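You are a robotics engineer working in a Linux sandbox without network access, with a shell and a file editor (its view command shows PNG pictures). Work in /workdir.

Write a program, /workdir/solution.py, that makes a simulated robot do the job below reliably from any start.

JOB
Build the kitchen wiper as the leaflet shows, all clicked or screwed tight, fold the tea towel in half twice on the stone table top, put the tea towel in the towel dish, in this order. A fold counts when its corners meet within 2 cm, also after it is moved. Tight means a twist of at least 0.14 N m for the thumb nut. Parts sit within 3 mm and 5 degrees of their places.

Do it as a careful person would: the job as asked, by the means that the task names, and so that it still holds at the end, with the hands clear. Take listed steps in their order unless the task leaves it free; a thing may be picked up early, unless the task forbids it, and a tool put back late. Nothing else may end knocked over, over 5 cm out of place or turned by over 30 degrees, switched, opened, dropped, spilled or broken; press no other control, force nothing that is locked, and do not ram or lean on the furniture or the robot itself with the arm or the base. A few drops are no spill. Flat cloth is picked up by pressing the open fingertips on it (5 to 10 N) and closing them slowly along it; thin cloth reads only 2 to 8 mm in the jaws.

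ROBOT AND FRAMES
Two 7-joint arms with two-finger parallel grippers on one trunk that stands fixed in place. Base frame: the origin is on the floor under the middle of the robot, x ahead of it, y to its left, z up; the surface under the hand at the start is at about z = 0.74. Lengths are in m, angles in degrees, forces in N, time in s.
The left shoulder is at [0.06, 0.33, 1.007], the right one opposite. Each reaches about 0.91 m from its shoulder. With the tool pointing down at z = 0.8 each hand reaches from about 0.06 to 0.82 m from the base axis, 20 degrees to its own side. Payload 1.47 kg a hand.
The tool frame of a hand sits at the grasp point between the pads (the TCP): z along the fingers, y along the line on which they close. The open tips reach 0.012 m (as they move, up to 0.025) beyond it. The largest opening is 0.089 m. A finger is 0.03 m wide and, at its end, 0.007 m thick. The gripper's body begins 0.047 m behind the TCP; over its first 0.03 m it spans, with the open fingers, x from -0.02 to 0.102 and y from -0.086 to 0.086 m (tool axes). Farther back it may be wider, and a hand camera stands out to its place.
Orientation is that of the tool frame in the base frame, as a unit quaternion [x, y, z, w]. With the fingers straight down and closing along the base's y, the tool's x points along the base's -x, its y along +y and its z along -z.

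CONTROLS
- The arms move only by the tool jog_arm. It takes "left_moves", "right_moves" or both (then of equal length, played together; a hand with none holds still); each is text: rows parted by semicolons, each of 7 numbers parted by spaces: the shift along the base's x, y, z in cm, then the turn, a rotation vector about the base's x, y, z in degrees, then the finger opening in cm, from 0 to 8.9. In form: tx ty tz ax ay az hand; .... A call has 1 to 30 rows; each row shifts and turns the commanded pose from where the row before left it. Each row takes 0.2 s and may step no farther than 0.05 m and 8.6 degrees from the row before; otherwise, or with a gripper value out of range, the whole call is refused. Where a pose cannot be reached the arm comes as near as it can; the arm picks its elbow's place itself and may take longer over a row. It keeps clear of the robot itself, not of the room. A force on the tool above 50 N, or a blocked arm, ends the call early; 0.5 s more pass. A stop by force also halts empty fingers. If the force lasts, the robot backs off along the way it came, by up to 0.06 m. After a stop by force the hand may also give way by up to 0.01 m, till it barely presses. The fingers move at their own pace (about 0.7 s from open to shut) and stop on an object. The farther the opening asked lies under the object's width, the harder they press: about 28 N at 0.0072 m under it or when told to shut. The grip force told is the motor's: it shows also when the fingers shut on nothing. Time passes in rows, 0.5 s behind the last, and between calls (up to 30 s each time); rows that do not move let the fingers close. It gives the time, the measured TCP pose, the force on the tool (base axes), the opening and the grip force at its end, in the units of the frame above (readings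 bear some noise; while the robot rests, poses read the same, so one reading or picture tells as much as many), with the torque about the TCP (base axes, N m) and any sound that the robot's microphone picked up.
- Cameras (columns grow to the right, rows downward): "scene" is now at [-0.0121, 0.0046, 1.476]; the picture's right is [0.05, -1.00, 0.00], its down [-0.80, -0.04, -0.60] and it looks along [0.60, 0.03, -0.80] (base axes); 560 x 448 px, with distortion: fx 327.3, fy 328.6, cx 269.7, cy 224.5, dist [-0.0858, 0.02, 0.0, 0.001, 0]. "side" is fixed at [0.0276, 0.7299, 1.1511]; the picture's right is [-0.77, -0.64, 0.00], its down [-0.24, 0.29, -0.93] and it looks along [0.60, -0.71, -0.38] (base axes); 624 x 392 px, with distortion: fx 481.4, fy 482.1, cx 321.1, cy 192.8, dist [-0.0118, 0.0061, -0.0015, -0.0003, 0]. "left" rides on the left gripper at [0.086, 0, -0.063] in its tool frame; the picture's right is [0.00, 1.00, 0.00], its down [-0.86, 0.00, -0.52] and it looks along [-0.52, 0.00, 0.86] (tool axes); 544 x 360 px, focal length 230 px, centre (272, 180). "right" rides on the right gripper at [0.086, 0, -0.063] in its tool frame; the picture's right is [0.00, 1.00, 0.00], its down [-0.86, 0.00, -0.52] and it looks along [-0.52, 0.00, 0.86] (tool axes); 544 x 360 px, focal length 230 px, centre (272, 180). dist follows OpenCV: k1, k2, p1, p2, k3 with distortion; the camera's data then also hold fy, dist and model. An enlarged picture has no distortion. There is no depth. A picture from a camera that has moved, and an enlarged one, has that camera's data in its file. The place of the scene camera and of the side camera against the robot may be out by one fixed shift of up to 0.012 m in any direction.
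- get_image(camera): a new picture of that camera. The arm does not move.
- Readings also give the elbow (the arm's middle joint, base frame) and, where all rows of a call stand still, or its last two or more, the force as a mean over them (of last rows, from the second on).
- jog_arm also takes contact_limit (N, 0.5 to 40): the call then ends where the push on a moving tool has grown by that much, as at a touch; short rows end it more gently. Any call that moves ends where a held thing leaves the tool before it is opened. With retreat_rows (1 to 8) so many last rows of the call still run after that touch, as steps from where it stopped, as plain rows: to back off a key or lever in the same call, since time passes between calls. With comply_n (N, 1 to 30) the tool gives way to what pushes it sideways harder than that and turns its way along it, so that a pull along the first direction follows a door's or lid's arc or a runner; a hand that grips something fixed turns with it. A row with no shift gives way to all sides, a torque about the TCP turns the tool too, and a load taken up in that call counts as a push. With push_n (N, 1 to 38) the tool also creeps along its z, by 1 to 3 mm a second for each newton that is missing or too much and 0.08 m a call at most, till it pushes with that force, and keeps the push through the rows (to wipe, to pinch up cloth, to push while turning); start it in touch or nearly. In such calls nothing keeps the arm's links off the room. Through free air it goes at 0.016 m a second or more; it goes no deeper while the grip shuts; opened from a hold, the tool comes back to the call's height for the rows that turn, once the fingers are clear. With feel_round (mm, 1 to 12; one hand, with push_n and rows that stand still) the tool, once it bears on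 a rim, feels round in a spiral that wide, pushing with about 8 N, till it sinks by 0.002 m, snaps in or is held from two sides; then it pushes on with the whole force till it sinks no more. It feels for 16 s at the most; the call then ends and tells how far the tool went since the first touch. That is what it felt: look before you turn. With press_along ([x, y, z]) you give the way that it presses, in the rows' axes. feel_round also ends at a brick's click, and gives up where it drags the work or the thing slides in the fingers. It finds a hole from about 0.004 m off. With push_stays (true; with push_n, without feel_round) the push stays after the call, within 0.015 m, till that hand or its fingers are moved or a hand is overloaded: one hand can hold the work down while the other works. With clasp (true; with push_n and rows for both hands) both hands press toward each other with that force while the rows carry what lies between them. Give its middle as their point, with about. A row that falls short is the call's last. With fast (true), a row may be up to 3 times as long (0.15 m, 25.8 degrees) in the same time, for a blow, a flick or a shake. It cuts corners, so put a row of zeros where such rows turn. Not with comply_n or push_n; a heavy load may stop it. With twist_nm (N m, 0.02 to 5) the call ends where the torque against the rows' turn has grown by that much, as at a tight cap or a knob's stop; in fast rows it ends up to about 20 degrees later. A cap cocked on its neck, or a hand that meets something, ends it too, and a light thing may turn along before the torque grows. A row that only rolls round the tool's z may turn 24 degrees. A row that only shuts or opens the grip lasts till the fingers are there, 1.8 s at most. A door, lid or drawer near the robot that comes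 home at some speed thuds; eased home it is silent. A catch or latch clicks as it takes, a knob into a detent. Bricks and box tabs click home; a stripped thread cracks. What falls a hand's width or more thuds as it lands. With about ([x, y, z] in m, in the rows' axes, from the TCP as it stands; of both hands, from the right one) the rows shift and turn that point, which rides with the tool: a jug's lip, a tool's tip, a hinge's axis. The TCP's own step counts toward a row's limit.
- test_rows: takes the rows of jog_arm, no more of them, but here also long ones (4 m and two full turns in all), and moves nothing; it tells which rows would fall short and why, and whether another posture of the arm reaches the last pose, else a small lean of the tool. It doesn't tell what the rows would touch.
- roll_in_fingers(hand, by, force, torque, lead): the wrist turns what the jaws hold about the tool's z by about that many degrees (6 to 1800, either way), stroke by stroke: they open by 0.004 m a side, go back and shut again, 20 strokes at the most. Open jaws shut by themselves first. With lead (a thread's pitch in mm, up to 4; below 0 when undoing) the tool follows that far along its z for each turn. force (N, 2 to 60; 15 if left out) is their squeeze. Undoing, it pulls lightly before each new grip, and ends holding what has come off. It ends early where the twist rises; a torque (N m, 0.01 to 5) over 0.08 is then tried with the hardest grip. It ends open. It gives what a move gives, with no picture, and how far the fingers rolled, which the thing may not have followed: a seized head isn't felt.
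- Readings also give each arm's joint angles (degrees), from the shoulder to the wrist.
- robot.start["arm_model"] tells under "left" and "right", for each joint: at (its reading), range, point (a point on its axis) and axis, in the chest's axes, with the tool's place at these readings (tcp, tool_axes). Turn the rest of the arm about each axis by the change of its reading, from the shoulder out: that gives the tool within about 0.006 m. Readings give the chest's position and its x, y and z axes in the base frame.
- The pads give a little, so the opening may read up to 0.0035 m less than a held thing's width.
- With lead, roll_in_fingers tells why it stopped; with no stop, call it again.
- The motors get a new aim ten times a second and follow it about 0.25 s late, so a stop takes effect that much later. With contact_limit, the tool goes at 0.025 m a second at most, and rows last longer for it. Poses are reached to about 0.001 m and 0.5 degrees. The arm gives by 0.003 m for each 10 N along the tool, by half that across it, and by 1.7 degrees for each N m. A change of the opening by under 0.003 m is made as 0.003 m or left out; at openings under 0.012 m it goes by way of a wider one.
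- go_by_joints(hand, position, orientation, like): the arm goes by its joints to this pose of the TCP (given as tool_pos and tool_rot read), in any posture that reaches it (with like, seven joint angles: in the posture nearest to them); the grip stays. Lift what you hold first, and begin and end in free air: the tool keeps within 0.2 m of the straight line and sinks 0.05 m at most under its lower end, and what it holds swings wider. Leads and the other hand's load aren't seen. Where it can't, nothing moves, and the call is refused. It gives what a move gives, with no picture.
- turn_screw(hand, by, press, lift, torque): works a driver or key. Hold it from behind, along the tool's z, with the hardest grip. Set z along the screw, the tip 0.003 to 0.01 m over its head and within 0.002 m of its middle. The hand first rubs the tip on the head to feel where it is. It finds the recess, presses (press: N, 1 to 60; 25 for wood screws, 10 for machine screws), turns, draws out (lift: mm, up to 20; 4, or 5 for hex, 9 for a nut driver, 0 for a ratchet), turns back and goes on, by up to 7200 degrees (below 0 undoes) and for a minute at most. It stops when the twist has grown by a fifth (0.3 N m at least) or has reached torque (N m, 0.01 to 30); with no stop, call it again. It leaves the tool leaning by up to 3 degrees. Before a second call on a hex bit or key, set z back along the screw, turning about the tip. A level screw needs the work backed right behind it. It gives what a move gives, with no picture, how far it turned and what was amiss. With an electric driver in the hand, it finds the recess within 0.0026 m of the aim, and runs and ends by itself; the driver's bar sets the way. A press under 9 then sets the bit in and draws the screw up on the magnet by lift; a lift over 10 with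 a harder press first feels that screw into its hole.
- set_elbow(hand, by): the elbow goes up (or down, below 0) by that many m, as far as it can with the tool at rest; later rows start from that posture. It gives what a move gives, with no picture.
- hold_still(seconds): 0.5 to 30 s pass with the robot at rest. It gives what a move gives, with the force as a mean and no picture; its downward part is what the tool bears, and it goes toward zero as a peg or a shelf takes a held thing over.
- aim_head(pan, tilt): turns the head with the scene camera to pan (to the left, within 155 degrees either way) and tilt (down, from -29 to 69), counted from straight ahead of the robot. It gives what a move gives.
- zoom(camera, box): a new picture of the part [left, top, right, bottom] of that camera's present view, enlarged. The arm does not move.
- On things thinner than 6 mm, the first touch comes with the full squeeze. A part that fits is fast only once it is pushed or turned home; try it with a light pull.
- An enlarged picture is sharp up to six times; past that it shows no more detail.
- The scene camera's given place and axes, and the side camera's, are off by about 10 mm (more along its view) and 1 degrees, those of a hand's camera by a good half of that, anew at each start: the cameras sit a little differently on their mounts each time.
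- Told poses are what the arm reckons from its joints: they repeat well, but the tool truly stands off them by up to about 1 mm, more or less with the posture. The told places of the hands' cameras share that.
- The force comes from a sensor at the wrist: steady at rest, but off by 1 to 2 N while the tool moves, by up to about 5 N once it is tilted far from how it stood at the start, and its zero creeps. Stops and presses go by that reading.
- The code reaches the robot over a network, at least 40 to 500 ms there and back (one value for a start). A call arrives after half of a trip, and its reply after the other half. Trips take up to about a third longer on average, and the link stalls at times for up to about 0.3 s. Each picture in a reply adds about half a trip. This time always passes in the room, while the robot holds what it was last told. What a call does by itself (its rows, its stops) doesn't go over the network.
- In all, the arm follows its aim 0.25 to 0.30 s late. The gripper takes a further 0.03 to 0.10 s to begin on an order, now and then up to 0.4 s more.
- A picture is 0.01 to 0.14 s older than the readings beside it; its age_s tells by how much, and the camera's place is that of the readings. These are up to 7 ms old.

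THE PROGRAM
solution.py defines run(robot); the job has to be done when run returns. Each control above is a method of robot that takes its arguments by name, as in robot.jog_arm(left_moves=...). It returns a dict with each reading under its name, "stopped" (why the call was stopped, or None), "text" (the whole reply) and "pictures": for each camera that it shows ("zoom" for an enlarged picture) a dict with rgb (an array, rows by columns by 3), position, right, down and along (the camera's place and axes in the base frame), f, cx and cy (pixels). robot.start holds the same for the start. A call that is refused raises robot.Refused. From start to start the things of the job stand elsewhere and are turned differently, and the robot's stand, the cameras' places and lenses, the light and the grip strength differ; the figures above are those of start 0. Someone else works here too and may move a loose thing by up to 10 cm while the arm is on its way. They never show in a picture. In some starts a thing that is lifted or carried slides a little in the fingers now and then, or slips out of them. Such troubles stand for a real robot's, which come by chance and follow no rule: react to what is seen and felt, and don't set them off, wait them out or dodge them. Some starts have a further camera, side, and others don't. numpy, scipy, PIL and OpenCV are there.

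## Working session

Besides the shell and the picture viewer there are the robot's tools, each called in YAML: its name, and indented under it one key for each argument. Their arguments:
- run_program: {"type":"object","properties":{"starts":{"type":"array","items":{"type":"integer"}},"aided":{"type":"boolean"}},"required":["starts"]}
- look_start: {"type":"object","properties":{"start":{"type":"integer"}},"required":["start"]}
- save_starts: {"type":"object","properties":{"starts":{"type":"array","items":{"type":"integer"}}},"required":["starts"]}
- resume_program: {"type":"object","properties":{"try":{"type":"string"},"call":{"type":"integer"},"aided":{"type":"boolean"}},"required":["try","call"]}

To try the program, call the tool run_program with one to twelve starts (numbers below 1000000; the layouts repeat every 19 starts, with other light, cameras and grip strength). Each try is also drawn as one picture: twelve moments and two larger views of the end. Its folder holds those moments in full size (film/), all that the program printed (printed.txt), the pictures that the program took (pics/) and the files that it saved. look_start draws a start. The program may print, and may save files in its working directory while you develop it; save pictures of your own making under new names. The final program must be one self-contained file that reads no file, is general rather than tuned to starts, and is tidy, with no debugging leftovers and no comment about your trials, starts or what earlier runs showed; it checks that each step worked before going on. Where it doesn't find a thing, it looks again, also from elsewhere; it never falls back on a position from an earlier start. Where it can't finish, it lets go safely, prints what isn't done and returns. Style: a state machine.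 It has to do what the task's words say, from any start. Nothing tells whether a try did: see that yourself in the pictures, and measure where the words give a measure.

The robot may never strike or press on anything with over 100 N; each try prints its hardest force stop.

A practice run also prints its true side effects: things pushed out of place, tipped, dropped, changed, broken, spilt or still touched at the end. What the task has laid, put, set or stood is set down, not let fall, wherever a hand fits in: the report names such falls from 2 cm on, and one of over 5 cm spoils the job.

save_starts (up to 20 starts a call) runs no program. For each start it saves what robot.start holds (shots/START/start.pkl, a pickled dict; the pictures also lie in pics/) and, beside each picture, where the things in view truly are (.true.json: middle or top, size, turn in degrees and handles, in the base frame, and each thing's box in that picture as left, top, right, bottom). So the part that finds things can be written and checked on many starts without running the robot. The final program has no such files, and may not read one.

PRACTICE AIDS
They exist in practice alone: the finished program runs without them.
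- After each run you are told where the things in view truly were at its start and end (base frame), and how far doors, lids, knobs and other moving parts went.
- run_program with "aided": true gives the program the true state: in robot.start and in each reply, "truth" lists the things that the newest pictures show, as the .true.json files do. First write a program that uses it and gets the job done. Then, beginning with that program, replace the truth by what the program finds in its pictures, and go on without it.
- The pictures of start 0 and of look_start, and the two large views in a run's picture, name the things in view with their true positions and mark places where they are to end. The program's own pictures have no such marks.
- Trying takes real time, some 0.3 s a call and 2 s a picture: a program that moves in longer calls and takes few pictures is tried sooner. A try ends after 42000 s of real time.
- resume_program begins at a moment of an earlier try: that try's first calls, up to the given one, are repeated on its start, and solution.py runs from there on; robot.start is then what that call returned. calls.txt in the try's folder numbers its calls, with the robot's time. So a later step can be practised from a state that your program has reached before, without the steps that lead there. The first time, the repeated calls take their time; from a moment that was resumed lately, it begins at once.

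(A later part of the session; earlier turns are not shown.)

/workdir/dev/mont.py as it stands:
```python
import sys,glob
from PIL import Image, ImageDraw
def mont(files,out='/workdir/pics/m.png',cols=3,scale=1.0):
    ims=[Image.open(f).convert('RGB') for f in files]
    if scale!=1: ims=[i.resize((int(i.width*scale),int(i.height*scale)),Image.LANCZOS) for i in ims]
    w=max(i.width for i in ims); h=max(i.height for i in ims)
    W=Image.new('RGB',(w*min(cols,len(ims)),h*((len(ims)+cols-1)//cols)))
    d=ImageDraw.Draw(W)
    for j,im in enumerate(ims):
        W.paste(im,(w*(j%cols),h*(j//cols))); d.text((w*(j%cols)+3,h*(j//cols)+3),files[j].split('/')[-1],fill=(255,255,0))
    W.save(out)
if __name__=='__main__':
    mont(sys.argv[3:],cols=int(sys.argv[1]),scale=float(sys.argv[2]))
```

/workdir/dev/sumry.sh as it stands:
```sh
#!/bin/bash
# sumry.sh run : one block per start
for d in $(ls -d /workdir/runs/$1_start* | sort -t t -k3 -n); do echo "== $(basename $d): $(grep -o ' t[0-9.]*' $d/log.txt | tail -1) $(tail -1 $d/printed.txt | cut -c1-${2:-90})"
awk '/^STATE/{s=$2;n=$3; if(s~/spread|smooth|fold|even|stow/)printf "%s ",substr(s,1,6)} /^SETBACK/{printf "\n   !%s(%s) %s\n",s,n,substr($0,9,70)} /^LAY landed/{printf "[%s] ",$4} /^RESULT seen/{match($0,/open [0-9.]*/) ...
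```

```bash
cd /workdir/dev
cd ../runs; for s in 0 15 18 1; do awk '/STATE find_dish/{f=1} f' 063_start$s/log.txt | grep -e '^  lay' -e '^RESULT' -e SETBACK -e span| head -16 | cut -c1-135 | sed 's/RESULT seen//'; echo; done; cd ../dev; python3 mont.py 8 0.55 $(ls ../runs/063_start0/s*seen.png | head -3) $(ls ../runs/063_start15/s*seen.png | head -3) $(ls ../runs/063_start18/s*seen.png | head -6) $(ls ../runs/063_start1/s*seen.png | head -20)
```

```text
 [ 0.579 -0.179] open 0.35/0.36 merits [0.65, 0.9] edges 1 true [65, 205, 218, 128, 238, 172] top 45
 [ 0.606 -0.033] open 0.56/0.57 merits [0.93, 0.97] edges 1 true [91, 257, 251, 264, 270, 325] top 37
  lay [ 0.67  -0.     0.747] -3 87 tried 0
  span 0.2193 0.213
 [0.557 0.005] open 0.94/0.94 merits [0.94, 0.76, 0.85, 0.89] edges 4 true [250, 231, 343, 353, 424, 422] top 16
 [0.563 0.004] open 0.98/0.99 merits [0.93, 0.92, 0.87, 0.93] edges 4 true [250, 252, 352, 354, 435, 430] top 8
  lay [ 0.475 -0.     0.747] 188 98 tried 0
  span 0.3146 0.31
 [0.522 0.005] open 0.50/0.52 merits [0.97, 0.9, 0.95, 0.92] edges 2 true [1, 3, 354, 355, 354, 355] top 10
 [ 0.483 -0.101] open 0.26/0.27 merits [0.93, 0.96, 0.98, 0.92] edges 0 true [3, 5, 6, 8, 5, 10] top 14
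 [ 0.525 -0.501] open 0.26/0.27 merits [0.87, 0.89, 0.81, 0.68] edges 0 true [9, 3, 12, 5, 4, 13] top 22

 [ 0.566 -0.12 ] open 0.42/0.42 merits [0.74, 0.87] edges 1 true [51, 193, 234, 206, 276, 199] top 39
 [ 0.574 -0.018] open 0.56/0.57 merits [0.83, 0.79, 0.74] edges 2 true [60, 253, 269, 248, 317, 251] top 43
  lay [ 0.635 -0.     0.747] -2 88 tried 0
  span 0.2148 0.213
 [0.542 0.011] open 0.98/0.99 merits [0.85, 0.67, 0.9, 0.76] edges 4 true [251, 252, 352, 352, 434, 432] top 7
 [0.543 0.01 ] open 0.99/1.00 merits [0.74, 0.9, 0.88, 0.74] edges 4 true [251, 253, 356, 351, 436, 432] top 7
  lay [ 0.485 -0.     0.747] 187 97 tried 0
  span 0.3157 0.31
 [0.533 0.003] open 0.50/0.52 merits [0.9, 0.88, 0.8, 0.84] edges 2 true [3, 3, 354, 351, 352, 353] top 11
 [ 0.433 -0.106] open 0.26/0.26 merits [0.77, 0.97, 0.95, 0.81] edges 0 true [5, 5, 4, 5, 4, 8] top 15
 [ 0.513 -0.452] open 0.25/0.27 merits [0.42, 0.48, 0.55, 0.56] edges 0 true [16, 5, 14, 4, 5, 14] top 24

 [ 0.576 -0.138] open 0.40/0.41 merits [0.89, 0.33] edges 0 true [74, 91, 228, 188, 254, 185] top 49
  lay [ 0.549 -0.18   0.747] -80 10 tried 0
 [ 0.518 -0.013] open 0.40/0.43 merits [0.44, 0.9] edges 0 true [118, 138, 304, 251, 389, 176] top 35
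  lay [ 0.549 -0.18   0.747] -80 10 tried 0
 [ 0.511 -0.027] open 0.32/0.34 merits [0.32, 0.5] edges 0 true [73, 156, 319, 230, 381, 177] top 35
  lay [ 0.549 -0.18   0.747] -79 11 tried 0
 [ 0.508 -0.02 ] open 0.37/0.38 merits [0.53, 0.3, 0.36] edges 1 true [106, 179, 314, 224, 403, 144] top 29
  lay [ 0.519 -0.06   0.747] -93 -3 tried 230
  span 0.3254 0.318
 [ 0.515 -0.023] open 0.66/0.69 merits [0.95, 0.45, 0.33, 0.9] edges 3 true [94, 236, 340, 356, 431, 270] top 21
  lay [0.519 0.06  0.747] -271 -181 tried 195
  span 0.3202 0.3174
 [0.523 0.002] open 0.99/0.98 merits [0.92, 0.83, 0.81, 0.87] edges 4 true [250, 251, 355, 356, 440, 430] top 9
  lay [ 0.474 -0.     0.747] 179 89 tried 0
  span 0.3165 0.31
 [ 0.522 -0.005] open 0.50/0.51 merits [0.95, 0.94, 0.92, 0.95] edges 2 true [2, 2, 354, 356, 355, 355] top 9

 [ 0.716 -0.205] open 0.40/0.41 merits [0.6, 0.93] edges 1 true [78, 189, 231, 184, 276, 201] top 49
 [ 0.663 -0.029] open 0.51/0.54 merits [0.92, 0.87] edges 1 true [79, 250, 229, 227, 241, 289] top 41
 [ 0.631 -0.022] open 0.52/0.54 merits [0.95, 0.95] edges 1 true [84, 241, 263, 195, 251, 272] top 41
 [ 0.624 -0.037] open 0.50/0.52 merits [0.88, 0.94] edges 1 true [74, 236, 280, 157, 264, 227] top 41
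 [ 0.612 -0.058] open 0.50/0.52 merits [0.96, 0.98] edges 1 true [76, 248, 280, 142, 265, 216] top 40
  lay [ 0.487 -0.     0.747] -176 -86 tried 309
  span 0.2152 0.2073
 [ 0.579 -0.025] open 0.72/0.73 merits [0.83, 0.89, 0.84] edges 1 true [254, 240, 351, 164, 399, 253] top 25
 [0.579 0.009] open 0.66/0.67 merits [0.98, 0.89, 0.84, 0.42] edges 4 true [254, 243, 283, 183, 384, 279] top 26
  lay [ 0.472 -0.     0.747] -181 -91 tried 606
  span 0.2199 0.213
 [ 0.531 -0.035] open 0.70/0.69 merits [0.77, 0.86, 0.88] edges 2 true [212, 215, 326, 163, 375, 204] top 25
  lay [ 0.667 -0.     0.747] 0 90 tried 0
  span 0.2823 0.2803
 [0.611 0.016] open 0.97/0.96 merits [0.92, 0.93, 0.55, 0.39] edges 4 true [252, 204, 353, 327, 433, 383] top 13
 [0.604 0.018] open 0.97/0.98 merits [0.92, 0.93, 0.59] edges 2 true [251, 211, 356, 329, 438, 384] top 11
```

View /workdir/pics/m.png

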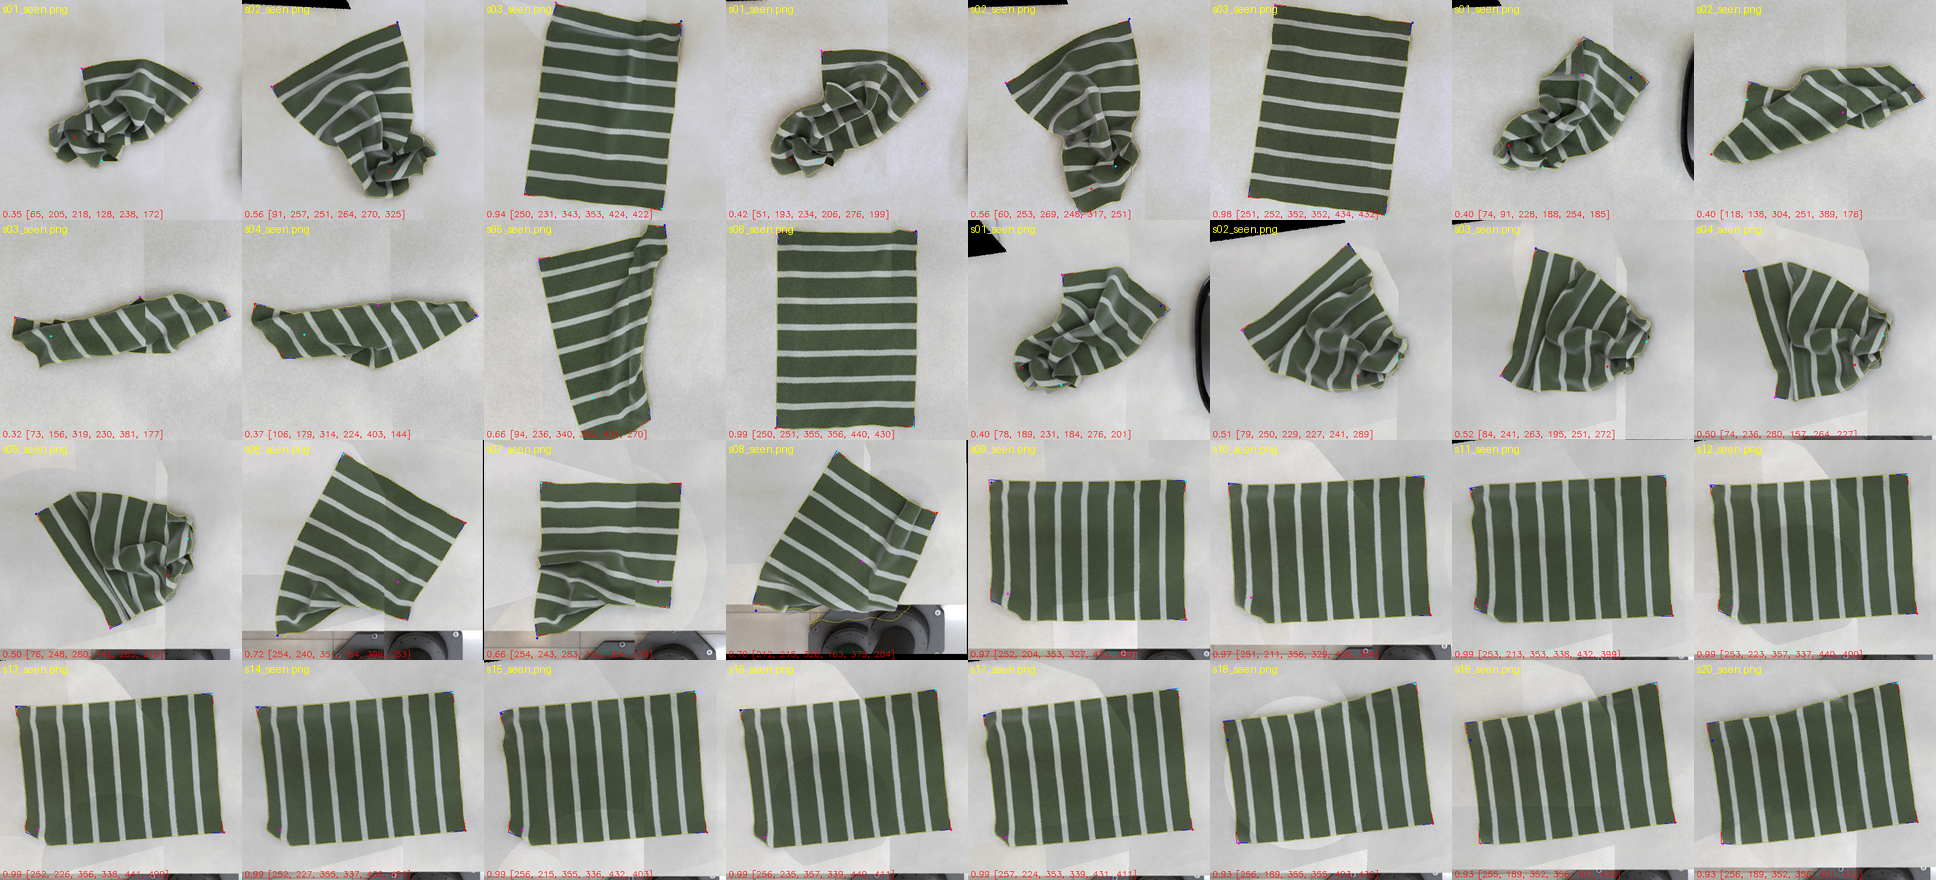

